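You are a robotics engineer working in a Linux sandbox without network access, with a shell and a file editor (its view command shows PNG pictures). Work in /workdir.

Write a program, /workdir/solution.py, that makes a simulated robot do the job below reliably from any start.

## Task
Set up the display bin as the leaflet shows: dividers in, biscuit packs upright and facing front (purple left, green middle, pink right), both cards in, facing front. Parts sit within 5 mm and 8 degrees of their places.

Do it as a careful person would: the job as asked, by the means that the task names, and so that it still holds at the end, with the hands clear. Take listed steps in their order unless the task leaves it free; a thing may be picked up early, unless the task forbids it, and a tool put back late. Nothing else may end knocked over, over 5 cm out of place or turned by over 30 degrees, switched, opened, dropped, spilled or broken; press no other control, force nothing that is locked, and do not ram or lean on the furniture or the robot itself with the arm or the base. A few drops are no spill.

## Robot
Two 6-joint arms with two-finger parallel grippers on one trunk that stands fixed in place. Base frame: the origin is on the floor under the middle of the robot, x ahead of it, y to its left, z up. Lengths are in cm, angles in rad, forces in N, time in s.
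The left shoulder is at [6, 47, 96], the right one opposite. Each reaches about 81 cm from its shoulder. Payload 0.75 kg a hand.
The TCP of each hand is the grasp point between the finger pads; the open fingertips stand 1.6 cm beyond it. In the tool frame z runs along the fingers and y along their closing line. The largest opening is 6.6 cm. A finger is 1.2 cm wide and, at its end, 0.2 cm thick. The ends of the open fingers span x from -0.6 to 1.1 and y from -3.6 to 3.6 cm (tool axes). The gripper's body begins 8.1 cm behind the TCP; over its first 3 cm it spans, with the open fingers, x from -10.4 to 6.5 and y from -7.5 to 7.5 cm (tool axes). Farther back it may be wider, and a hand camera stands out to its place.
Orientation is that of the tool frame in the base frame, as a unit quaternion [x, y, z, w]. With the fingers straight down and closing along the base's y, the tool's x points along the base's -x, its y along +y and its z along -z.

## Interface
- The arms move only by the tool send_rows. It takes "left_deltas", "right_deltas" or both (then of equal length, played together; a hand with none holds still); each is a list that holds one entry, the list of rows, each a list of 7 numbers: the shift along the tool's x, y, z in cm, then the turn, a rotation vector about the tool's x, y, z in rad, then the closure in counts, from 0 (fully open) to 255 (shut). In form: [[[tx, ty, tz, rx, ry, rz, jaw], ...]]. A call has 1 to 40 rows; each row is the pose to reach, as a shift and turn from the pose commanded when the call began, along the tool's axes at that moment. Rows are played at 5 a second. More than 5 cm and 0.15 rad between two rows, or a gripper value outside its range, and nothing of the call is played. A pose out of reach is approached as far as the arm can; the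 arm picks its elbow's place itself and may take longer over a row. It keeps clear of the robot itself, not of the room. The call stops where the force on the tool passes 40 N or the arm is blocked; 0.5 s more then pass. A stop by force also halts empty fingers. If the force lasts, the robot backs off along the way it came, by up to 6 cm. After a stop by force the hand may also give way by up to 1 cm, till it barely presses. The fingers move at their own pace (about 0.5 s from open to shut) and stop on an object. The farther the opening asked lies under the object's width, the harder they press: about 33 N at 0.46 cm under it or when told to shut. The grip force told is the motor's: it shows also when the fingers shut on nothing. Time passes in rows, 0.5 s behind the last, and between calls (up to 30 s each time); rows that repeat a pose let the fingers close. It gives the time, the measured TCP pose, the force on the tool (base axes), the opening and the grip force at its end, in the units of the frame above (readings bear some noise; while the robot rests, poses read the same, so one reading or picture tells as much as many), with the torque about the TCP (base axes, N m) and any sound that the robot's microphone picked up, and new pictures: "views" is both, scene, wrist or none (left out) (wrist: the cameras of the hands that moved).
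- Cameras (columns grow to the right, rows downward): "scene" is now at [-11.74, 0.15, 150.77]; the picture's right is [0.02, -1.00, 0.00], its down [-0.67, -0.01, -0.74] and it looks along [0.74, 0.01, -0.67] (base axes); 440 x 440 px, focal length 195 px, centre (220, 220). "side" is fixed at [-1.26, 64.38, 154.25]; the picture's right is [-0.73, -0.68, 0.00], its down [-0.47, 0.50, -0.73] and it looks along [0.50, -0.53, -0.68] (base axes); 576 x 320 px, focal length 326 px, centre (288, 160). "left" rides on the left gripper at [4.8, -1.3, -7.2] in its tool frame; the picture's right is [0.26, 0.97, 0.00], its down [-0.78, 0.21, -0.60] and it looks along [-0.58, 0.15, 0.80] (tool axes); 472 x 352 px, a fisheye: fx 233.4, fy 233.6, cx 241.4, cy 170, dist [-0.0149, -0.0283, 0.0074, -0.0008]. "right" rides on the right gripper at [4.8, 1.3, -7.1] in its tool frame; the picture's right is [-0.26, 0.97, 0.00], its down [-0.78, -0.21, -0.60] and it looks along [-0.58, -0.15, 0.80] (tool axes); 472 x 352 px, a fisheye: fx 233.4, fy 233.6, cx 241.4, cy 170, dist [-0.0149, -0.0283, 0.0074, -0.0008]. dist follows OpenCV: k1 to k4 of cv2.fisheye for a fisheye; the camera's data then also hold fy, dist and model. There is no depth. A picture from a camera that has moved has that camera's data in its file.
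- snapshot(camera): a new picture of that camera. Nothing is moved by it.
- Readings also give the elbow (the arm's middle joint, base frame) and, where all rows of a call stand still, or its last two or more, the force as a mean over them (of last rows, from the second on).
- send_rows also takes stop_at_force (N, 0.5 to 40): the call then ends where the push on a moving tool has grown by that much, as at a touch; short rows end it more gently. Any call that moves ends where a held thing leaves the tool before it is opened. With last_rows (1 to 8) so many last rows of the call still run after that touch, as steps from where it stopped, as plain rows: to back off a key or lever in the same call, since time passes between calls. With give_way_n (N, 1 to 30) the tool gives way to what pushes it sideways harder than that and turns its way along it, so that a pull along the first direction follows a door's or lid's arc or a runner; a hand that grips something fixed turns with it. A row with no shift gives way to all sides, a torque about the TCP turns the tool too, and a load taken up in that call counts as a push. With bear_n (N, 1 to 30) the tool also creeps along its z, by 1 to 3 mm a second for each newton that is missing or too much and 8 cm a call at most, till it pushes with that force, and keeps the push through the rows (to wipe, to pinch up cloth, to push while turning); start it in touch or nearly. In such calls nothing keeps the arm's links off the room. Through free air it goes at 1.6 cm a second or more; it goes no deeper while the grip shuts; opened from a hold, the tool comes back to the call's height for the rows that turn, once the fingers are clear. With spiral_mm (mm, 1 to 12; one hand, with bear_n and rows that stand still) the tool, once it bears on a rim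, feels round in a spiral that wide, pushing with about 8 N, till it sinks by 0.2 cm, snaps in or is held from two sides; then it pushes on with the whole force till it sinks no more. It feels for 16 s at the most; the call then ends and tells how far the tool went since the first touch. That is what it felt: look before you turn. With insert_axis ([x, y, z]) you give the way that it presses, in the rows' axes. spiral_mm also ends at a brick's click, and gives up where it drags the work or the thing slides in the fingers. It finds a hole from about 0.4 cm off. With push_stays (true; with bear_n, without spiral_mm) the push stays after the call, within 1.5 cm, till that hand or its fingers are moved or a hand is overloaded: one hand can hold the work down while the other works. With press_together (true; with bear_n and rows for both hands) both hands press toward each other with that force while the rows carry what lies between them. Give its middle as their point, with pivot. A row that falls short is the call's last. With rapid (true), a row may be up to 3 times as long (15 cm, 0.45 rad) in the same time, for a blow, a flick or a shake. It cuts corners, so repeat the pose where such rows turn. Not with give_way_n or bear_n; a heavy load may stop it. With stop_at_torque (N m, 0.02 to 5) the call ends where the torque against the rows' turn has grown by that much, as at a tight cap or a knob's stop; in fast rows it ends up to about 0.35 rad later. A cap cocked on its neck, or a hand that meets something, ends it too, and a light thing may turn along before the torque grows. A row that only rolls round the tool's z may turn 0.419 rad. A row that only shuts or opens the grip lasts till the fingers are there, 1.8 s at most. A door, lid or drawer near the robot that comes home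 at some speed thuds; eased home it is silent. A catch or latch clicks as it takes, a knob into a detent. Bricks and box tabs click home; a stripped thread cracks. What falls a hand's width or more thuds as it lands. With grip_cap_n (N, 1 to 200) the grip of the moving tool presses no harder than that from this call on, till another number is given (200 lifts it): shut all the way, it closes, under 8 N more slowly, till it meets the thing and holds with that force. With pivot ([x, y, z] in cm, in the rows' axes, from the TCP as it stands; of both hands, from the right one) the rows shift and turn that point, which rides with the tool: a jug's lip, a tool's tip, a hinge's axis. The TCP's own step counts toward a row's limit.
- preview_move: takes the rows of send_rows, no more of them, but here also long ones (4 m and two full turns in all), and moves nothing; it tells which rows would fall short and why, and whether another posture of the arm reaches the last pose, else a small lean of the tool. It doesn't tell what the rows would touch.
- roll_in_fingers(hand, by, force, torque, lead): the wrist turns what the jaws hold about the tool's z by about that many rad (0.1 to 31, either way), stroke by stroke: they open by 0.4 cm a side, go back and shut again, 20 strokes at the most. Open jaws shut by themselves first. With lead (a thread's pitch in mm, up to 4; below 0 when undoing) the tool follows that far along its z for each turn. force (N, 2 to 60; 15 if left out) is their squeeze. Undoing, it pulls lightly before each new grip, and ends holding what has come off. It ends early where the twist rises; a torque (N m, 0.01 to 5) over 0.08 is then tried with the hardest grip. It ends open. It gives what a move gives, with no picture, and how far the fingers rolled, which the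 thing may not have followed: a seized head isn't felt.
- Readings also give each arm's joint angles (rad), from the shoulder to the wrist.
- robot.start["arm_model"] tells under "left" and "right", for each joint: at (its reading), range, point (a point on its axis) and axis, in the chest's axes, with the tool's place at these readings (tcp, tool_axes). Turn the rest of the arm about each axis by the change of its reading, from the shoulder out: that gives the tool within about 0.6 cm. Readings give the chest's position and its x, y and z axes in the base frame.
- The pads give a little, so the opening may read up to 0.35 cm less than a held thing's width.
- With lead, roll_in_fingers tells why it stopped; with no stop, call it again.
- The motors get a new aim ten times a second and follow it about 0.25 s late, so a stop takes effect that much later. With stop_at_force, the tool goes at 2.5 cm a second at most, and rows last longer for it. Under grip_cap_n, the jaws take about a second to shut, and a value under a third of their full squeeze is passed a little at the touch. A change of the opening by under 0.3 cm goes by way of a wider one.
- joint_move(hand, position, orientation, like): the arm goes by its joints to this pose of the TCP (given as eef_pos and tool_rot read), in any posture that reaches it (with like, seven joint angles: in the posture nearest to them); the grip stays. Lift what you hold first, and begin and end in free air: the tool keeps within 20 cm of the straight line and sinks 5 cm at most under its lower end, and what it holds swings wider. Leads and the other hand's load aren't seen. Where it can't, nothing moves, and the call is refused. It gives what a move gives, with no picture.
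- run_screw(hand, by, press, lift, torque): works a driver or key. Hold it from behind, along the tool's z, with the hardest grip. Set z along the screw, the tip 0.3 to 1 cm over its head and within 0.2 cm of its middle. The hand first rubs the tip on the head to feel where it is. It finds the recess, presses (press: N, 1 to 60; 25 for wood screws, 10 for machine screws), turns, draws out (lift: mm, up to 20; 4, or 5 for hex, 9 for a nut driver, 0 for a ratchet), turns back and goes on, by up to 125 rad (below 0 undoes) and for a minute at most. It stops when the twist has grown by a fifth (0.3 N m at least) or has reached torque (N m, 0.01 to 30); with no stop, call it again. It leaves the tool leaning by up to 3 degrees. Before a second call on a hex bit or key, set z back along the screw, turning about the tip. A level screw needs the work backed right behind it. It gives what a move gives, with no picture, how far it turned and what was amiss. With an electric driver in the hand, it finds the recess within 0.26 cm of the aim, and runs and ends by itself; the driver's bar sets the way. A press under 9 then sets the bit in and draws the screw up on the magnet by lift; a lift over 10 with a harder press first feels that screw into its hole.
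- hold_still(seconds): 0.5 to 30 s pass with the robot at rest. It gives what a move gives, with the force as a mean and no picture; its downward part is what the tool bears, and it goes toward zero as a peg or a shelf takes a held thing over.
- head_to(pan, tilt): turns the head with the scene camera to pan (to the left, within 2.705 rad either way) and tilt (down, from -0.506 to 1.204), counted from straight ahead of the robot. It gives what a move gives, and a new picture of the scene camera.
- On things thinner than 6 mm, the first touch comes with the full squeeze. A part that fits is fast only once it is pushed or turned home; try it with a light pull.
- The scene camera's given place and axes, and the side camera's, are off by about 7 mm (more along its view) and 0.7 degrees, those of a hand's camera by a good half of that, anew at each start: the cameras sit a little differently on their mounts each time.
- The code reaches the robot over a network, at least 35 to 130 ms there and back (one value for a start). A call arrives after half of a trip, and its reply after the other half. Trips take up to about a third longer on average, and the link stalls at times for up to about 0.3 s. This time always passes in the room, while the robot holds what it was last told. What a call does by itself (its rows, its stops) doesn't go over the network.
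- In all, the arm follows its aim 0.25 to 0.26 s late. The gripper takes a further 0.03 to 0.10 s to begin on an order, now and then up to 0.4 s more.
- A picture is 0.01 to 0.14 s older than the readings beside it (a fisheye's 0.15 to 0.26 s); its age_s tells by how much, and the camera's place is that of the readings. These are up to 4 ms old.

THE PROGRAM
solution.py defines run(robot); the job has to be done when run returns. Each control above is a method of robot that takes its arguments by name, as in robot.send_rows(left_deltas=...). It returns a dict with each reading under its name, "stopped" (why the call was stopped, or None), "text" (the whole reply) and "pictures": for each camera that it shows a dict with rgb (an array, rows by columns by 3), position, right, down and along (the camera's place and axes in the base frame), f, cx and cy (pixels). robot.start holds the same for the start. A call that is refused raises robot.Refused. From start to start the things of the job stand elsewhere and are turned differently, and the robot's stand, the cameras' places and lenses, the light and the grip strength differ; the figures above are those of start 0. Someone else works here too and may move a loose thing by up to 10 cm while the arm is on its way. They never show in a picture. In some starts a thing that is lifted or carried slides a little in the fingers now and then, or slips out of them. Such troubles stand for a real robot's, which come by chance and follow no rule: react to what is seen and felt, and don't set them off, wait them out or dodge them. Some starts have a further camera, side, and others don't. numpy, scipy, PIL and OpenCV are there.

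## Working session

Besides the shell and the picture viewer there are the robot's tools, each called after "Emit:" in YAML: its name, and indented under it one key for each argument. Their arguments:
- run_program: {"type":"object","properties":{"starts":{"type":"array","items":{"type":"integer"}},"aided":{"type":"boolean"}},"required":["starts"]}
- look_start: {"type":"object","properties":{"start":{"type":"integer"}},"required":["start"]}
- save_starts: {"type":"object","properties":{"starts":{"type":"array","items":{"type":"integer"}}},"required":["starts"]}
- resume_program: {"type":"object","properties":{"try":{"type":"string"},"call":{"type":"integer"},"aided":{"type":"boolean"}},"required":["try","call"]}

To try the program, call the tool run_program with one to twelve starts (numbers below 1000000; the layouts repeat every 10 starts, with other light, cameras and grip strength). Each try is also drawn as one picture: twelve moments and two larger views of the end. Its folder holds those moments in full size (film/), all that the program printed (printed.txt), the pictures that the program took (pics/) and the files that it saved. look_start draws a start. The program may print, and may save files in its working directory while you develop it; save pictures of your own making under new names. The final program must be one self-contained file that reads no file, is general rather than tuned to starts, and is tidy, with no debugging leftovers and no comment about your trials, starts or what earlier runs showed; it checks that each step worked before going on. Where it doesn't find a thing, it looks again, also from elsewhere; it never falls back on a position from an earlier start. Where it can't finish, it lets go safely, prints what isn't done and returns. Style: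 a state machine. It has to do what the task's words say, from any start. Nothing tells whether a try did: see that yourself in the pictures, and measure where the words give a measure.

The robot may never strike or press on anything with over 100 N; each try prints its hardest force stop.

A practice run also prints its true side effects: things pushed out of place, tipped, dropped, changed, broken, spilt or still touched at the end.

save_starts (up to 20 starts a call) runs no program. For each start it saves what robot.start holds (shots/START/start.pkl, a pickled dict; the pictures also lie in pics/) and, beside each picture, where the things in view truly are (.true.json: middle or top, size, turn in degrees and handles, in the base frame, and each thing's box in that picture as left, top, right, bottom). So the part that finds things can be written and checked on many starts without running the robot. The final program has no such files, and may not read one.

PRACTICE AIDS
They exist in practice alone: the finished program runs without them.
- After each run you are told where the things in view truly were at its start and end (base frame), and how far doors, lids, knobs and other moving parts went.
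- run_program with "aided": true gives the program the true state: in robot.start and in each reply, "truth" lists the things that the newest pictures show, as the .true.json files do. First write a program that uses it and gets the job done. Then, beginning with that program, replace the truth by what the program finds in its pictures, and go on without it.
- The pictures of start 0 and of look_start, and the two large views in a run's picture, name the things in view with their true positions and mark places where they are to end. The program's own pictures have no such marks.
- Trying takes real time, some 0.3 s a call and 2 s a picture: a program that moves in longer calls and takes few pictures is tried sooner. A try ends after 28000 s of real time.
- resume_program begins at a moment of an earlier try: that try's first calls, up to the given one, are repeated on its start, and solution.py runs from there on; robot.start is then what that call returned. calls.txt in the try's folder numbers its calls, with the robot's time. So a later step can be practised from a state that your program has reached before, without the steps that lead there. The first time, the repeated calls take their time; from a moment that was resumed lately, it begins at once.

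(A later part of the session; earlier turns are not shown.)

```bash
cd /workdir; cat src/a_geom.py src/b_arm.py
```

```text
"""Sets up the biscuit display bin: dividers, fifteen packs, price ticket and header card.

Lengths are in cm. Poses are 4x4 matrices in the base frame. A part's own frame has x along
its length, y toward its top edge and z out of its face.
"""
import itertools

import cv2
import numpy as np
from scipy.spatial import ConvexHull
from scipy.spatial.transform import Rotation


class Trouble(Exception):
    """A step did not work out."""


# ---------------------------------------------------------------- frames


def rot(vector):
    return cv2.Rodrigues(np.asarray(vector, float))[0]


def rotvec(R):
    return Rotation.from_matrix(R).as_rotvec()


def frame(R=None, p=None):
    M = np.eye(4)
    if R is not None:
        M[:3, :3] = R
    if p is not None:
        M[:3, 3] = p
    return M


def shift(x=0.0, y=0.0, z=0.0):
    return frame(p=(x, y, z))


def turn(axis, degrees):
    return frame(rot(np.eye(3)["xyz".index(axis)] * np.radians(degrees)))


def flat(x, y, z, degrees):
    return shift(x, y, z) @ turn("z", degrees)


def inv(M):
    return frame(M[:3, :3].T, -M[:3, :3].T @ M[:3, 3])


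def carry(M, points):
    return np.asarray(points, float) @ M[:3, :3].T + M[:3, 3]


def from_six(v):
    return frame(rot(v[3:6]), v[:3])


def to_six(M):
    return np.r_[M[:3, 3], rotvec(M[:3, :3])]


def blend(A, B, part):
    return A @ from_six(to_six(inv(A) @ B) * part)


def apart(A, B):
    """Distance in cm and angle in degrees between two poses."""
    step = to_six(inv(A) @ B)
    return np.linalg.norm(step[:3]), np.degrees(np.linalg.norm(step[3:]))


def unit(v):
    v = np.asarray(v, float)
    return v / (np.linalg.norm(v, axis=-1, keepdims=True) + 1e-12)


def heading(M):
    """Turn of a frame's x axis about the vertical, in degrees."""
    return float(np.degrees(np.arctan2(M[1, 0], M[0, 0])))


def wrap(degrees):
    return (degrees + 180.0) % 360.0 - 180.0


def spread(cm, degrees):
    """Six standard deviations from those of the shifts and those of the turns."""
    return np.r_[np.broadcast_to(cm, 3), np.radians(np.broadcast_to(degrees, 3))]


def grid(*axes):
    return np.array(list(itertools.product(*axes)), float)


def skin(low, high, spacing):
    """Points all over the faces of a box."""
    points = grid(*(np.linspace(a, b, int((b - a) / spacing) + 2) for a, b in zip(low, high)))
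    return points[(np.isclose(points, low) | np.isclose(points, high)).any(1)]


class Solids:
    """A set of convex solids, each the points with normal . point <= offset for eight planes."""

    def __init__(self, normals=None, offsets=None):
        self.normals = np.zeros((0, 8, 3)) if normals is None else np.asarray(normals, float)
        self.offsets = np.zeros((0, 8)) if offsets is None else np.asarray(offsets, float)

    @staticmethod
    def box(low, high, bevels=()):
        """A box, with up to two more planes given as (normal, point)."""
        planes = [(n, high) for n in np.eye(3)] + [(-n, low) for n in np.eye(3)] + [(unit(n), p) for n, p in bevels]
        planes += planes[:8 - len(planes)]
        return Solids([[n for n, _ in planes]], [[np.dot(n, p) for n, p in planes]])

    def __add__(self, other):
        return Solids(np.concatenate([self.normals, other.normals]), np.concatenate([self.offsets, other.offsets]))

    def at(self, pose):
        normals = self.normals @ pose[:3, :3].T
        return Solids(normals, self.offsets + normals @ pose[:3, 3])

    def heights(self, points):
        return (points @ self.normals.reshape(-1, 3).T).reshape(len(points), -1, 8) - self.offsets

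    def clearance(self, points):
        """The least distance of the points from the solids; below zero inside one."""
        return self.heights(points).max(2).min() if len(self.offsets) else np.inf

    def hide(self, points, eye):
        """Which of the points cannot be seen from the eye."""
        if not len(self.offsets) or not len(points):
            return np.zeros(len(points), bool)
        near = self.heights(points) + 0.04
        slope = self.heights(eye[None]) + 0.04 - near
        crossing = -near / np.where(np.abs(slope) < 1e-9, 1e-9, slope)
        enter = np.where(slope < -1e-9, crossing, 0).max(2).clip(0)
        leave = np.where(slope >= -1e-9, crossing, 1).min(2).clip(None, 1)
        return (enter < leave).any(1)


# ---------------------------------------------------------------- arms

UPPER_ARM, FOREARM, HAND, CRANK = 30.594, 30.0, 19.97, np.arctan(0.2)
LOWEST = np.array([-2.9, -1.2, 0.45, -2.7, 0.3, -2.95])
HIGHEST = np.array([2.9, 1.17, 2.7, 2.7, 2.1, 2.95])
WIDEST = 6.6
# How far the true arm may differ from its readings: joint zeros, joint sag, foot, hand, hand's tilt.
ERROR_SIZES = np.r_[np.radians([1.2, 0.5, 0.5, 3.0, 3.0, 3.0]), np.radians([0.3, 0.2, 0.15, 0.15]),
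                    spread(0.4, 0.25), spread(0.1, 0.15), np.radians([0.3, 0.3, 0.3])]


def finger_hulls(width):
    """Corner points of the convex pieces of both fingers, in the tool frame."""
    tip = [(-0.15, 0, 1.65), (0.8, 0, 1.65), (0.8, 0.27, 1.65), (-0.15, 0.27, 1.65), (1.65, 1.95, -2.5),
           (1.65, 0.4, -2.5), (-3.0, 0.72, -6.1), (-3.0, 2.6, -6.1), (1.0, 0.72, -6.1), (1.0, 2.6, -6.1)]
    root = [(1.6, 0.4, -2.4), (1.6, 2.0, -2.4), (2.3, 0.45, -3.7), (2.3, 2.2, -3.7), (2.45, 0.5, -4.7),
            (2.45, 2.4, -4.7), (1.5, 0.5, -7.0), (1.5, 3.0, -7.0), (-2.9, 0.7, -7.0), (-2.9, 3.0, -7.0)]
    return [(np.array(piece) + [0, width / 2, 0]) * [1, side, 1] for side in (1, -1) for piece in (tip, root)]


def finger_skin():
    """Points along the edges of a shut finger on the +y side."""
    corners = [[(-0.15, 0, 1.65), (-3.0, 0.72, -6.1)], [(-0.15, 0.27, 1.65), (-3.0, 2.6, -6.1)],
               [(0.8, 0, 1.65), (1.65, 0.4, -2.5), (2.45, 0.5, -4.7)],
               [(0.8, 0.27, 1.65), (1.65, 1.95, -2.5), (2.45, 2.4, -4.7)]]
    return np.concatenate([np.linspace(a, b, int(abs(a[2] - b[2]) / 0.5) + 1)
                           for line in corners for a, b in zip(line, line[1:])])


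FINGER = finger_skin()
FINGER_BODY = Solids.box([-3.0, 0, -7.0], [2.45, 3.0, 1.65],
                         [([-7.75, 0, 2.85], [-0.15, 0, 1.65]), ([0, 4.15, 1.68], [0, 0.27, 1.65])])
# The rail, the bracket, the motor and the camera of a hand, and the forearm.
HAND_BOXES = (([-3.4, -7.5, -11.5], [3.2, 7.5, -6.8]), ([-10.6, -2.8, -15], [0, 2.8, -8]),
              ([-4, -4.5, -22], [4.5, 4.5, -8]), ([3, -3, -10], [6.5, 3, -6.2]))
FOREARM_BOX = ([-3.5, -4.5, -3], [3.5, 4.5, 33])
HAND_SKIN = np.concatenate([skin(*box, 3.5) for box in HAND_BOXES])
HAND_BODY = sum((Solids.box(*box) for box in HAND_BOXES), Solids())
FOREARM_SKIN = skin(*FOREARM_BOX, 4.6)


class Arm:
    """One arm: its kinematics, what is known of its errors, and its moves."""

    def __init__(self, robot, side):
        self.robot, self.side = robot, side
        self.sign = 1.0 if side == "left" else -1.0
        start = robot.start
        self.shoulder = np.add(start["arm_model"][side]["point"][1], np.round(start["chest position"], 1))
        self.error = np.zeros(len(ERROR_SIZES))
        self.aim, self.lost, self.held = None, True, None
        self.way = np.zeros(6)
        self.opening = WIDEST
        self.note(start)
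        self.goal = self.q
        picture = start["pictures"][side]
        axes = Rotation.from_matrix(np.stack([picture[key] for key in ("right", "down", "along")], 1))
        self.mount = inv(self.read_pose(self.q)) @ frame(axes.as_matrix(), picture["position"])

    def note(self, reply):
        R = Rotation.from_quat(reply[self.side + "_tool_rot"]).as_matrix()
        self.q = self.solve(frame(R, reply[self.side + "_eef_pos"]))
        self.width = reply[self.side + "_width"]

    def links(self, q):
        """The frames of the turned shoulder, the forearm at the elbow, the wrist and the tool."""
        swung = frame(rot([0, 0, q[0]]), self.shoulder)
        elbow = swung @ frame(rot([0, q[1], 0])) @ frame(rot([0, q[2], 0]), [6.0, 0, 30.0])
        wrist = elbow @ frame(rot([0, 0, q[3]]), [0, 0, FOREARM]) @ frame(rot([0, q[4], 0]))
        return swung, elbow, wrist, wrist @ frame(rot([0, 0, q[5]]), [0, 0, HAND])

    def read_pose(self, q):
        return self.links(q)[3]

    def solve(self, pose):
        """The joint angles at which the motors read this pose."""
        x, y, z = pose[:3, 3] - HAND * pose[:3, 2] - self.shoulder
        bend = np.arccos(np.clip((x * x + y * y + z * z - UPPER_ARM ** 2 - FOREARM ** 2)
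                                 / (2 * UPPER_ARM * FOREARM), -1, 1))
        swing = np.arctan2(y, x)
        lean = np.arctan2(np.hypot(x, y), z) - np.arctan2(FOREARM * np.sin(bend), UPPER_ARM + FOREARM * np.cos(bend))
        M = (rot([0, 0, swing]) @ rot([0, lean + bend, 0])).T @ pose[:3, :3]
        return np.array([swing, lean - CRANK, bend + CRANK, np.arctan2(M[1, 2], M[0, 2]),
                         np.arccos(np.clip(M[2, 2], -1, 1)), np.arctan2(M[2, 1], -M[2, 0])])

    def loads(self, q):
        """Gravity's share on the shoulder, the elbow and the two first wrist joints."""
        swung, elbow, wrist, _ = self.links(q)
        hand = np.cross(wrist[:3, 2], [0, 0, -1.0])
        out = swung[:3, 0]
        shoulder = 0.02 * (elbow[:3, 3] - self.shoulder) @ out + 0.42 * elbow[:3, 2] @ out + 0.09 * hand @ swung[:3, 1]
        return np.array([shoulder, hand @ swung[:3, 1], hand @ elbow[:3, 2], hand @ wrist[:3, 1]])

    def true_pose(self, q, error=None):
        e = (self.error if error is None else error) * ERROR_SIZES
        sag = np.r_[0, e[6:10] * (self.loads(q) - [0.8, 0.4, 0, 0.4]), 0]
        swung, _, _, tool = self.links(q + e[:6] + sag)
        foot = frame(p=self.shoulder)
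        pose = foot @ from_six(e[10:16]) @ inv(foot) @ tool @ from_six(e[16:22])
        return frame(rot(swung[:3, :3] @ e[22:25]) @ pose[:3, :3], pose[:3, 3])

    @property
    def pose(self):
        return self.true_pose(self.q)

    def fingers(self, opening):
        finger = FINGER + [0, opening / 2, 0]
        return np.r_[finger, finger * [1, -1, 1]]

    def skin(self, q):
        """Points on the forearm, the hand and what it holds."""
        parts = [HAND_SKIN, self.fingers(self.width)]
        if self.held:
            parts.append(carry(self.held.grasp, self.held.skin))
        return np.r_[carry(self.true_pose(q), np.concatenate(parts)), carry(self.links(q)[1], FOREARM_SKIN)]

    def body(self, fingers=True):
        """The solids of the forearm and the hand as they stand."""
        hand = HAND_BODY
        if fingers:
            finger = FINGER_BODY.at(shift(y=self.width / 2))
            hand = hand + finger + finger.at(np.diag([1.0, -1, 1, 1]))
        return hand.at(self.pose) + Solids.box(*FOREARM_BOX).at(self.links(self.q)[1])

    def joints_for(self, pose, slack=0.0):
        """Joint angles that truly bring the tool to the pose, or None where it is out of reach."""
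        zeros = self.error[:6] * ERROR_SIZES[:6]
        aim = pose
        for _ in range(3):
            q = self.solve(aim) - zeros
            if (q < LOWEST - slack - 0.15).any() or (q > HIGHEST + slack + 0.15).any():
                return None
            miss = pose @ inv(self.true_pose(q))
            aim = miss @ aim
        q = self.solve(aim) - zeros
        inside = (q > LOWEST - slack).all() and (q < HIGHEST + slack).all()
        return q if inside else None

    def command(self, q, way):
        """The pose to ask for so that the joints, moving the given ways, come to rest at q."""
        load = self.loads(q)
        sag = np.array([0, 1 + 25 * load[0], 5.4 + 3.6 * load[1], 9.5 * load[2], 1 + 4.6 * load[3], 0])
        friction = np.array([1.7, 2.8 + 13.7 * load[0], 7.2 + 2.1 * load[1], 2.3, 3.0, 3.3])
        asked = q + (way * friction - sag) / 1000
        asked[1] = min(asked[1], 1.215)
        asked[2] = max(asked[2], 0.3)
        return self.read_pose(asked)

    def sync(self):
        """Makes the commanded pose known again; the hand has to be in free air."""
        aim = self.command(self.q, np.zeros(6))
        quaternion = Rotation.from_matrix(aim[:3, :3]).as_quat()
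        self.note(self.robot.joint_move(hand=self.side, position=aim[:3, 3].tolist(), orientation=quaternion.tolist()))
        self.aim, self.goal, self.way, self.lost = aim, self.q, np.zeros(6), False

    def send(self, aims, **options):
        """Plays commanded poses as rows. Returns whether all were played."""
        poses = []
        for aim in aims:
            last = poses[-1] if poses else self.aim
            cm, degrees = apart(last, aim)
            count = int(max(cm / 4.6, degrees / 8.0)) + 1
            poses += [blend(last, aim, (i + 1) / count) for i in range(count)]
        jaw = 255 * (1 - self.opening / WIDEST)
        while poses:
            rows = [to_six(inv(self.aim) @ pose) for pose in poses[:40]]
            count = next((i for i, row in enumerate(rows) if np.linalg.norm(row[3:]) > 2.0), len(rows))
            rows = [[*map(float, row), float(jaw)] for row in rows[:count]]
            reply = self.robot.send_rows(**{self.side + "_deltas": [rows]}, **options)
            self.note(reply)
            self.aim, poses = poses[count - 1], poses[count:]
            if reply["stopped"] or "out of reach" in reply["text"]:
                self.aim, self.goal, self.way = self.command(self.q, np.zeros(6)), self.q, np.zeros(6)
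                self.lost = True
                return False
        return True

    def follow(self, path, **options):
        """Moves through a list of joint angles, making up for the joints' sag and friction."""
        aims = []
        for q in path:
            self.way = np.clip(self.way + (q - self.goal) / 0.002, -1, 1)
            self.goal = q
            aims.append(self.command(q, self.way))
        return self.send(aims, **options)

    def joint_path(self, q, start=None):
        start = self.goal if start is None else start
        count = int(np.max(np.abs(q - start) * [16, 16, 12, 9, 9, 8])) + 2
        parts = np.arange(1, count + 1) / count
        return [start + (q - start) * part for part in 0.5 * parts + 0.25 * (1 - np.cos(np.pi * parts))]

    def line_path(self, pose, step, start=None):
        start = self.true_pose(self.goal) if start is None else start
        cm, degrees = apart(start, pose)
        count = int(max(cm / step, degrees / (2.5 * step))) + 1
        path = [self.joints_for(blend(start, pose, (i + 1) / count), 0.04) for i in range(count)]
        if any(q is None for q in path):
            raise Trouble(f"the {self.side} hand cannot reach along its way")
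        return path

    def line(self, pose, step=1.5):
        return self.follow(self.line_path(pose, step))

    def miss(self, pose, points):
        """How far points that ride with the tool are from where they would be with the tool at the pose."""
        return np.linalg.norm(carry(self.pose, points) - carry(pose, points), axis=1).max()

    def settle(self, pose, tolerance, points=((0, 0, 1.0),), tries=5):
        """Corrects the hand's place by its readings."""
        q = self.joints_for(pose, 0.04)
        for _ in range(tries):
            if q is None or self.miss(pose, points) < tolerance:
                break
            left = q - self.q
            self.way = np.clip(left / 0.002, -1, 1)
            self.goal = q
            self.send([self.command(q + 0.3 * left, self.way)])
        return self.miss(pose, points)

    def grip(self, opening, force=None):
        self.opening = opening
        self.send([self.aim], **({} if force is None else {"grip_cap_n": force}))
        return self.width
```

```bash
cd /workdir; cat src/c_vision.py src/d_shapes.py
```

```text
# ---------------------------------------------------------------- pictures

# Each kind of edge is a fall, from inside to outside, of one of these mixes of red, green and blue.
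KINDS = {
    "dark": lambda r, g, b: -np.sqrt(np.maximum(np.maximum(r, g), b)) / 4,
    "light": lambda r, g, b: np.sqrt((r + g + b) / 3) / 4,
    "grey": lambda r, g, b: 3 * (b - r) / (r + g + b),
    "white": lambda r, g, b: np.sqrt(np.minimum(np.minimum(r, g), b)) / 7,
    "purple": lambda r, g, b: 2.5 * (b - g) / (r + g + b),
    "green": lambda r, g, b: 2.5 * (g - r) / (r + g + b),
    "pink": lambda r, g, b: 3.5 * (b - g) / (r + g + b),
    "yellow": lambda r, g, b: 3 * (g - b - 1.2 * np.maximum(0, r - g)) / (r + g + b),
    "red": lambda r, g, b: 3 * (r - 2 * g + b) / (r + g + b),
}


def sample(image, uv):
    """Values of an image at any array of pixel positions."""
    points = np.asarray(uv, np.float32).reshape(-1, 2)
    padded = np.resize(points, (len(points) // 1000 + 1, 1000, 2))
    values = cv2.remap(image, padded, None, cv2.INTER_LINEAR, borderMode=cv2.BORDER_REPLICATE)
    return values.reshape(-1, *image.shape[2:])[:len(points)].reshape(*np.shape(uv)[:-1], *image.shape[2:])


class Edges:
    """Points on a thing's edges, with the edge's direction, the way inward and the edge's kind."""

    def __init__(self, points=(), along=(), inward=(), kinds=()):
        self.points, self.along, self.inward = (np.reshape(a, (-1, 3)).astype(float) for a in (points, along, inward))
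        self.kinds = np.asarray(kinds, "U8")

    @staticmethod
    def line(a, b, count, inward, kind):
        a, b = np.asarray(a, float), np.asarray(b, float)
        points = a + (b - a) * ((np.arange(count) + 0.5) / count)[:, None]
        return Edges(points, [unit(b - a)] * count, [unit(inward)] * count, [kind] * count)

    @staticmethod
    def join(parts):
        return Edges(*(np.concatenate(field) for field in zip(*(part.fields() for part in [Edges(), *parts]))))

    def fields(self):
        return self.points, self.along, self.inward, self.kinds

    def __getitem__(self, keep):
        return Edges(*(field[keep] for field in self.fields()))

    def at(self, pose):
        R = pose[:3, :3]
        return Edges(carry(pose, self.points), self.along @ R.T, self.inward @ R.T, self.kinds)


class View:
    """A picture of a hand's camera, with the arm's state when it was taken."""

    def __init__(self, arm, picture):
        self.arm, self.q, self.width = arm, arm.q, arm.width
        self.focal = np.array([picture["f"], picture["fy"]])
        self.centre = np.array([picture["cx"], picture["cy"]])
        self.bend = np.r_[picture["dist"][::-1], 1.0]
        self.rgb = cv2.GaussianBlur(np.asarray(picture["rgb"], np.float32), (0, 0), 0.8) + 6
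        self.maps = {}
        self.frame = np.zeros(self.rgb.shape[:2], np.uint8)
        cv2.circle(self.frame, tuple(int(c) for c in self.centre), 230, 1, -1)
        self.frame[:3] = self.frame[-3:] = self.frame[:, :3] = self.frame[:, -3:] = 0
        self.refresh()

    def refresh(self):
        """Takes over the arm's newest calibration."""
        self.pose = self.arm.true_pose(self.q) @ self.arm.mount
        self.eye = self.pose[:3, 3]
        to_camera = inv(self.arm.mount)
        covered = np.zeros_like(self.frame)
        for piece in finger_hulls(self.width):
            for face in carry(to_camera, piece)[ConvexHull(piece).simplices]:
                outline = np.linspace(face, np.roll(face, 1, 0), 6).transpose(1, 0, 2)[::-1].reshape(-1, 3)
                cv2.fillPoly(covered, [self.project(outline).round().astype(np.int32)], 1)
        rim = self.project(carry(to_camera, np.linspace([-3.2, -14, -6.3], [-3.2, 14, -6.3], 20)))
        cv2.fillPoly(covered, [np.r_[rim, rim[::-1] + [0, 400]].round().astype(np.int32)], 1)
        self.free = (self.frame > cv2.dilate(covered, np.ones((5, 5), np.uint8))).astype(np.float32)

    def map(self, kind):
        if kind not in self.maps:
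            self.maps[kind] = KINDS[kind](*cv2.split(self.rgb))
        return self.maps[kind]

    def project(self, points):
        """Pixels of points given in the camera's frame."""
        radius = np.hypot(points[..., 0], points[..., 1]) + 1e-9
        angle = np.minimum(np.arctan2(radius, points[..., 2]), 1.5)
        scale = angle * np.polyval(self.bend, angle * angle) / radius
        return self.centre + self.focal * points[..., :2] * scale[..., None]

    def pixels(self, points):
        return self.project(carry(inv(self.pose), points))

    def rays(self, uv):
        xy = (uv - self.centre) / self.focal
        bent = np.linalg.norm(xy, axis=-1) + 1e-9
        angle = np.minimum(bent, 1.3)
        for _ in range(8):
            angle = np.minimum(bent / np.polyval(self.bend, angle * angle), 1.5)
        return np.concatenate([xy * (np.sin(angle) / bent)[..., None], np.cos(angle)[..., None]], -1)

    def match(self, edges, reach, free):
        """Seeks edges (in the camera's frame) across their direction, up to reach pixels away.

        Returns the normal of the plane of sight through each edge found, a weight for it,
        and which edges lie in the free part of the picture.
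        """
        uv = self.project(edges.points)
        tangent = unit(self.project(edges.points + 0.01 * edges.along) - uv)
        normal = tangent[:, ::-1] * [-1, 1]
        inside = ((self.project(edges.points + 0.01 * edges.inward) - uv) * normal).sum(1)
        normal *= np.where(inside > 0, -1, 1)[:, None]
        steps = np.arange(-reach - 1, reach + 1.01, 0.5)
        across = uv[:, None] + steps[:, None] * normal[:, None]
        probes = across[:, :, None] + np.array([-1.5, 0, 1.5])[:, None] * tangent[:, None, None]
        profile = np.zeros(across.shape[:2])
        for kind in set(edges.kinds):
            profile[edges.kinds == kind] = sample(self.map(kind), probes[edges.kinds == kind]).mean(2)
        fall, steps = profile[:, :-4] - profile[:, 4:], steps[2:-2]
        peak = (fall[:, 1:-1] >= fall[:, :-2]) & (fall[:, 1:-1] > fall[:, 2:]) & (sample(free, across[:, 3:-3]) > 0.99)
        merit = np.where(peak, fall[:, 1:-1] * np.exp(-(steps[1:-1] / reach) ** 2), -1)
        row, best = np.arange(len(uv)), merit.argmax(1)
        a, b, c = (fall[row, best + i] for i in range(3))
        offset = steps[best + 1] + 0.5 * np.clip(0.5 * (a - c) / np.minimum(a - 2 * b + c, -1e-9), -1, 1)
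        found = uv + offset[:, None] * normal
        seen = sample(free, uv) > 0.99
        planes = unit(np.cross(self.rays(found - tangent), self.rays(found + tangent)))
        return planes, np.clip(b / 0.25, 0, 1) * (merit[row, best] > 0.03) * seen, seen


class Fit:
    """Fits the edges of a shape to pictures.

    shape(eye, view) gives the edges that show from the eye, in the thing's frame. The pose
    starts from, and is held by the deviations sigma (along the thing's own axes) near, the guess.
    """

    def __init__(self, shape, views, guess, sigma, reaches=(8, 5, 3, 2.5), screens=None, own=False):
        self.pose = guess
        prior = np.diag(1 / np.asarray(sigma) ** 2)
        for reach in reaches:
            sights = [self.sight(shape, view, reach, screens, own) for view in views]
            points, eyes, planes, weights = (np.concatenate(field) for field in zip(*sights))
            scale = max(0.5, reach / 3.5)
            for _ in range(3):
                R, lines = self.pose[:3, :3], carry(self.pose, points) - eyes
                normals = planes * (views[0].focal[0] / np.linalg.norm(lines, axis=1))[:, None]
                misses = (lines * normals).sum(1)
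                J = np.c_[normals @ R, np.cross(points, normals @ R)]
                W = weights / (1 + (misses / scale) ** 2) ** 2 / (2 * scale) ** 2
                self.information, self.slope = J.T @ (J * W[:, None]), J.T @ (W * misses)
                pull = prior @ to_six(inv(guess) @ self.pose)
                step = -np.linalg.solve(self.information + prior, self.slope + pull)
                self.slope = self.slope + self.information @ step
                self.pose = self.pose @ from_six(step)
        self.count = len(points)
        self.hits = float((np.minimum(2 * weights, 1) * (np.abs(misses) < 1.2)).sum())
        self.score = self.hits / max(self.count, 1)
        self.sigma = np.sqrt(np.diag(np.linalg.inv(self.information + prior)))

    def sight(self, shape, view, reach, screens, own):
        camera = view.arm.mount if own else view.pose
        edges = shape(carry(inv(self.pose), camera[:3, 3]), view)
        if screens is not None:
            edges = edges[~screens.hide(carry(self.pose, edges.points), camera[:3, 3])]
        free = view.frame.astype(np.float32) if own else view.free
        planes, weights, seen = view.match(edges.at(inv(camera) @ self.pose), reach, free)
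        return edges.points[seen], np.tile(camera[:3, 3], (seen.sum(), 1)), planes[seen] @ camera[:3, :3].T, weights[seen]


def plan_view(view, height, low, high, scale):
    """The picture laid onto a level plane; rows run along x and columns along y.

    Returns the colours, where they are known, and the place of every pixel.
    """
    x, y = np.meshgrid(*(np.arange(a, b, 1 / scale) for a, b in zip(low, high)), indexing="ij")
    points = np.stack([x, y, np.full_like(x, height)], -1)
    uv = view.pixels(points).astype(np.float32)
    steep = unit(view.eye - points)[..., 2] > 0.4
    known = (cv2.remap(view.free, uv, None, cv2.INTER_LINEAR) > 0.99) & steep
    return cv2.remap(view.rgb, uv, None, cv2.INTER_LINEAR), known, points


# ---------------------------------------------------------------- shapes

FLAVOURS = {"purple": (0.43, 0.27, 0.68), "green": (0.33, 0.62, 0.27), "pink": (0.93, 0.43, 0.63)}
PACK = np.array([3.8, 2.9, 1.05])
BISCUITS = ((-0.25, -1.28, 0.97), (1.38, -0.88, 1.11))
# Half sizes of the flat parts, and the kind of edge that they make.
PLATES = {"ticket": ([4.25, 2.5, 0.15], "white"), "divider": ([8.9, 3.1, 0.15], "yellow"),
          "header": ([8.0, 3.75, 0.15], "red")}
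# The bin and the rack have x toward their back, y to the left and z up from the table.
UPRIGHT = frame(np.array([[0, 0, -1], [-1, 0, 0], [0, 1, 0]]))
RACK = np.array([6.1, 6.0, 2.0])
STOCK = ("ticket", "divider", "divider", "header")
PITCH, RIB, EAVE, RIDGE, RIB_END, SLOT = 3.2, 0.43, 2.655, 3.48, 12.71, 4.265
FLOOR = np.array([9.42, 13.18, 0.2])


def finger_edges(width):
    parts = []
    for side in (1, -1):
        at = lambda x, out, z: [x, side * (width / 2 + out + 0.02), z]
        parts += [Edges.line(at(-0.24, 0, 1.35), at(-2.536, 0.636, -5), 16, [1, 0, 0], "dark"),
                  Edges.line(at(0.61, 0, 1.62), at(0.01, 0, 1.63), 5, [0, 0, -1], "dark"),
                  Edges.line(at(0.76, 0.256, 1.62), at(1.62, 1.94, -2.5), 14, [-1, -0.3 * side, 0], "dark")]
    return Edges.join(parts)


def pillow(x, y):
    """Half the thickness of a pack."""
    return (PACK[2] * np.clip(1 - np.abs(x / 3.6) ** 2.2, 0, 1) ** 1.25
            * np.clip(1 - np.abs(y / 2.9) ** 8.6, 0, 1) ** 5.8)


def pack_print():
    """The edges of the print on a pack's face, with the face's normal at each."""
    parts = [Edges.line([2.82 * s, -2, 0], [2.82 * s, 2, 0], 8, [-s, 0, 0], "white") for s in (1, -1)]
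    parts.append(Edges.line([-2.3, 1.55, 0], [0, 1.55, 0], 4, [0, -1, 0], "white"))
    for (x, y, radius), (first, last) in zip(BISCUITS, ((85, 310), (-105, 140))):
        angles = np.radians(np.linspace(first, last, 10))
        out = np.c_[np.cos(angles), np.sin(angles), 0 * angles]
        parts.append(Edges([x, y, 0] + radius * out, np.cross([0, 0, 1], out), out, ["white"] * 10))
    edges = Edges.join(parts)
    x, y, _ = edges.points.T
    edges.points[:, 2] = pillow(x, y)
    normals = unit(np.c_[pillow(x - 0.1, y) - pillow(x + 0.1, y), pillow(x, y - 0.1) - pillow(x, y + 0.1), 0 * x + 0.2])
    for direction in (edges.along, edges.inward):
        direction[:, 2] = -(direction[:, :2] * normals[:, :2]).sum(1) / normals[:, 2]
    return edges, normals


PRINT, PRINT_NORMALS = pack_print()


def print_shape(eye, view=None):
    return PRINT[(unit(eye - PRINT.points) * PRINT_NORMALS).sum(1) > 0.4]


def pack_shape(flavour):
    def shape(eye, view=None):
        parts = [print_shape(eye)]
        for s in (1, -1):
            if abs(eye[2]) > 0.65 * (3.75 - s * eye[0]):
                parts.append(Edges.line([3.75 * s, -2.6, 0], [3.75 * s, 2.6, 0], 8, [-s, 0, 0], flavour))
            if abs(eye[2]) > 0.9 * (2.87 - s * eye[1]):
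                for end in (1, -1):
                    parts.append(Edges.line([3.0 * end, 2.87 * s, 0], [3.6 * end, 2.87 * s, 0], 2, [0, -s, 0], flavour))
        return Edges.join(parts)
    return shape


def outline(low, high, eye, kind, spacing=0.8):
    """The edges of a box that stand against what is behind it."""
    low, high, parts = np.asarray(low, float), np.asarray(high, float), []
    for axis in range(3):
        j, k = (axis + 1) % 3, (axis + 2) % 3
        for sj, sk in itertools.product((1, -1), repeat=2):
            a = low.copy()
            a[j], a[k] = (high if sj > 0 else low)[j], (high if sk > 0 else low)[k]
            b = a.copy()
            b[axis] = high[axis]
            count = int((high[axis] - low[axis]) / spacing)
            if count and (sj * (eye[j] - a[j]) > 0) != (sk * (eye[k] - a[k]) > 0):
                parts.append(Edges.line(a, b, count, -sj * np.eye(3)[j] - sk * np.eye(3)[k], kind))
    return Edges.join(parts)


def plate_shape(kind):
    half, edge = PLATES[kind]
    return lambda eye, view=None: outline(np.negative(half), half, eye, edge, 0.5)


def rack_shape(eye, view=None):
    return outline(-RACK * [1, 1, 0], RACK, eye, "dark", 0.4)


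def groove(index):
    """The pose, in the rack's frame, of the plate that stands in this groove."""
    return shift(3.0 * index - 4.5, 0, 0.5) @ UPRIGHT @ shift(y=PLATES[STOCK[index]][0][1])


def group_shape(members):
    """The shape of several things, given as (kind, pose), that may hide each other."""
    def shape(eye, view=None):
        solids = sum((Solids.box(*BOXES[kind]).at(pose) for kind, pose in members), Solids())
        edges = Edges.join([SHAPES[kind](carry(inv(pose), eye)).at(pose) for kind, pose in members])
        return edges[~solids.hide(edges.points, eye)]
    return shape


def bin_model():
    """All edges of the bin's ribs and floor, the side of its rib that each is on, and its role."""
    parts, sides, roles = [], [], []

    def add(role, side, *line):
        parts.append(Edges.line(*line))
        sides.extend([side] * line[2])
        roles.extend([role] * line[2])

    for x, s in itertools.product((np.arange(6) - 2.5) * PITCH, (1, -1)):
        face, down = x + s * RIB, np.array([s * RIB, 0, EAVE - RIDGE])
        for a, b in ((0.4 - RIB_END, -SLOT - 0.7), (0.7 - SLOT, SLOT - 0.7), (SLOT + 0.7, RIB_END - 0.4)):
            add("ridge", s, [x, a, RIDGE], [x, b, RIDGE], 4, down, "light")
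            add("roof", s, [face, a, EAVE], [face, b, EAVE], 4, -down, "light")
        for y, t in itertools.product((SLOT, -SLOT), (1, -1)):
            add("roof", s, [face, y + 0.19 * t, EAVE], [x, y + 0.4 * t, RIDGE], 2, [0, t, 0], "light")
            add("face", s, [face, y + 0.15 * t, 1.0], [face, y + 0.15 * t, 2.5], 2, [0, t, 0], "light")
        for t in (1, -1):
            add("roof", s, [face, t * RIB_END, EAVE], [x, t * RIB_END, RIDGE], 2, [0, -t, 0], "grey")
            add("face", s, [face, t * RIB_END, 0.6], [face, t * RIB_END, EAVE], 3, [0, -t, 0], "grey")
    x, y, z = FLOOR
    for s in (1, -1):
        add("floor", 0, [0.5 - x, s * y, z], [x - 0.5, s * y, z], 14, [0, -s, 0], "grey")
        for t in (1, -1):
            add("floor", 0, [s * x, t * (y - 0.5), z], [s * x, t * 5.5, z], 6, [-s, 0, 0], "grey")
    return Edges.join(parts), np.array(sides), np.array(roles)


BIN_EDGES, BIN_SIDES, BIN_ROLES = bin_model()
RIBS = sum((Solids.box([x - RIB, -RIB_END, 0], [x + RIB, RIB_END, RIDGE],
                       [([s * (RIDGE - EAVE), 0, RIB], [x, 0, RIDGE]) for s in (1, -1)])
            for x in (np.arange(6) - 2.5) * PITCH), Solids())


def bin_shape(eye, view=None):
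    points = BIN_EDGES.points
    sight = unit(eye - points)
    roof = lambda s: (sight[:, 0] * s * (RIDGE - EAVE) + sight[:, 2] * RIB) / np.hypot(RIDGE - EAVE, RIB)
    shows = np.select([BIN_ROLES == "ridge", BIN_ROLES == "roof", BIN_ROLES == "face"],
                      [(roof(BIN_SIDES) > 0.25) & (roof(-BIN_SIDES) < 0), roof(BIN_SIDES) > 0.25,
                       sight[:, 0] * BIN_SIDES > 0.2], True)
    behind = points - sight * ((points[:, 2] - FLOOR[2]) / sight[:, 2])[:, None]
    against_table = (np.abs(behind[:, 1]) > FLOOR[1] + 0.15) & (sight[:, 1] * points[:, 1] < 0)
    shows &= (BIN_EDGES.kinds != "grey") | (BIN_ROLES == "floor") | against_table
    edges = BIN_EDGES[shows]
    return edges[~RIBS.hide(edges.points, eye)]


SHAPES = {"bin": bin_shape, "rack": rack_shape, **{kind: pack_shape(kind) for kind in FLAVOURS},
          **{kind: plate_shape(kind) for kind in PLATES}}
BOXES = {"bin": ([-10.6, -13.3, 0], [10.8, 13.3, 7.5]), "rack": (-RACK * [1, 1, 0], RACK),
         **{kind: (-PACK, PACK) for kind in FLAVOURS},
         **{kind: (np.negative(half), half) for kind, (half, _) in PLATES.items()}}


# ---------------------------------------------------------------- finding things on the table

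TABLE_LOW, TABLE_HIGH = np.array([16.0, -62.0]), np.array([92.0, 62.0])


def pack_paper(x, y):
    """How white a pack's face is, from 0 to 1."""
    white = ((np.abs(x) < 2.82) & (np.abs(y) < 2.75)).astype(np.float32)
    white[(np.abs(x + 1.16) < 1.29) & (np.abs(y - 1.91) < 0.36)] = 0.25
    white[(np.abs(x + 0.5) < 1.85) & (np.abs(y - 0.86) < 0.41)] = 0.7
    for cx, cy, radius in BISCUITS:
        white[np.hypot(x - cx, y - cy) < radius] = 0.15
    return white


def peaks(score, radius, least):
    """Indices of the local maxima above a least value, best first."""
    top = (score >= cv2.dilate(score, np.ones((2 * radius + 1,) * 2, np.uint8))) & (score > least)
    return sorted(map(tuple, np.argwhere(top)), key=lambda index: -score[index])


def flavour_at(view, pose):
    """The flavour whose colour the end bands of a pack at this pose have, or None."""
    bands = grid([-3.2, 3.2], np.linspace(-2.3, 2.3, 8), [0.1])
    paper = np.array([[-2.1, -0.9, 0], [-2.0, -1.6, 0], [-1.6, -2.0, 0], [1.0, 1.6, 0], [2.2, 0.9, 0], [0.7, 1.9, 0]])
    paper[:, 2] = pillow(paper[:, 0], paper[:, 1])
    white = np.median(sample(view.rgb, view.pixels(carry(pose, paper))), 0)
    colours = sample(view.rgb, view.pixels(carry(pose, bands))) / white
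    chroma = colours - colours.mean(1, keepdims=True)
    for name, colour in FLAVOURS.items():
        tint = unit(np.subtract(colour, np.mean(colour)))
        if np.mean((unit(chroma) @ tint > 0.92) & (chroma @ tint > 0.1)) > 0.35:
            return name
    return None


def spot_packs(view, height, low=TABLE_LOW, high=TABLE_HIGH):
    """Rough poses of what looks like a pack lying face up with its middle at this height."""
    rgb, known, points = plan_view(view, height + 0.7, low, high, 3)
    image = np.sqrt(rgb.min(2))
    x, y = np.meshgrid(*[np.arange(-13, 14) / 3] * 2, indexing="ij")
    angles, scores = np.arange(0, 360, 15), []
    for c, s in zip(np.cos(np.radians(angles)), np.sin(np.radians(angles))):
        along, up = c * x + s * y, c * y - s * x
        window = ((np.abs(along) < 3.6) & (np.abs(up) < 2.7)).astype(np.float32)
        window /= window.sum()
        pattern = cv2.GaussianBlur(pack_paper(along, up), (0, 0), 0.9)
        pattern -= (pattern * window).sum()
        level = cv2.filter2D(image, -1, window)
        contrast = np.sqrt(np.maximum(cv2.filter2D(image * image, -1, window) - level * level, 0) + 0.3)
        score = cv2.filter2D(image, -1, pattern * window / np.sqrt((pattern ** 2 * window).sum())) / contrast
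        scores.append(score * (cv2.filter2D(known.astype(np.float32), -1, window) > 0.9))
    return [flat(*points[index][:2], height, angles[np.argmax([score[index] for score in scores])])
            for index in peaks(np.max(scores, 0), 10, 0.55)]


def spot_bin(view, table):
    """Rough poses of grey patches as large as the bin."""
    rgb, known, points = plan_view(view, table + 2, TABLE_LOW, TABLE_HIGH, 1)
    grey = np.where(known, np.where(np.abs(KINDS["grey"](*cv2.split(rgb + 1))) < 0.3, 1, -1), 0).astype(np.float32)
    x, y = np.meshgrid(*[np.arange(-20, 21.0)] * 2, indexing="ij")
    angles, scores = np.arange(-42, 43, 6), []
    for c, s in zip(np.cos(np.radians(angles)), np.sin(np.radians(angles))):
        outside = np.maximum(np.abs(c * x + s * y) - FLOOR[0], np.abs(c * y - s * x) - FLOOR[1])
        pattern = np.select([outside < 0, outside < 3.5], [1.0, -1.3])
        scores.append(cv2.filter2D(grey, -1, (pattern / np.abs(pattern).sum()).astype(np.float32)))
    return [flat(*points[index][:2], table, angles[np.argmax([s[index] for s in scores])])
            for index in peaks(np.max(scores, 0), 6, 0.45)]


def spot_rack(view, table):
    """Rough places of yellow patches as large as the dividers."""
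    rgb, known, points = plan_view(view, table + 5.5, TABLE_LOW, TABLE_HIGH, 2)
    yellow = ((KINDS["yellow"](*cv2.split(rgb + 1)) > 0.45) & known).astype(np.uint8)
    count, labels, stats, _ = cv2.connectedComponentsWithStats(cv2.morphologyEx(yellow, cv2.MORPH_OPEN, np.ones((3, 3))))
    spots = []
    for label in np.argsort(-stats[1:, cv2.CC_STAT_AREA])[:2] + 1:
        patch = points[labels == label]
        if len(patch) > 120:
            x, y = np.linalg.eigh(np.cov(patch[:, :2].T))[1][:, 0]
            spots.append(flat(*patch.mean(0)[:2], table, np.degrees(np.arctan(y / x))))
    return spots
```

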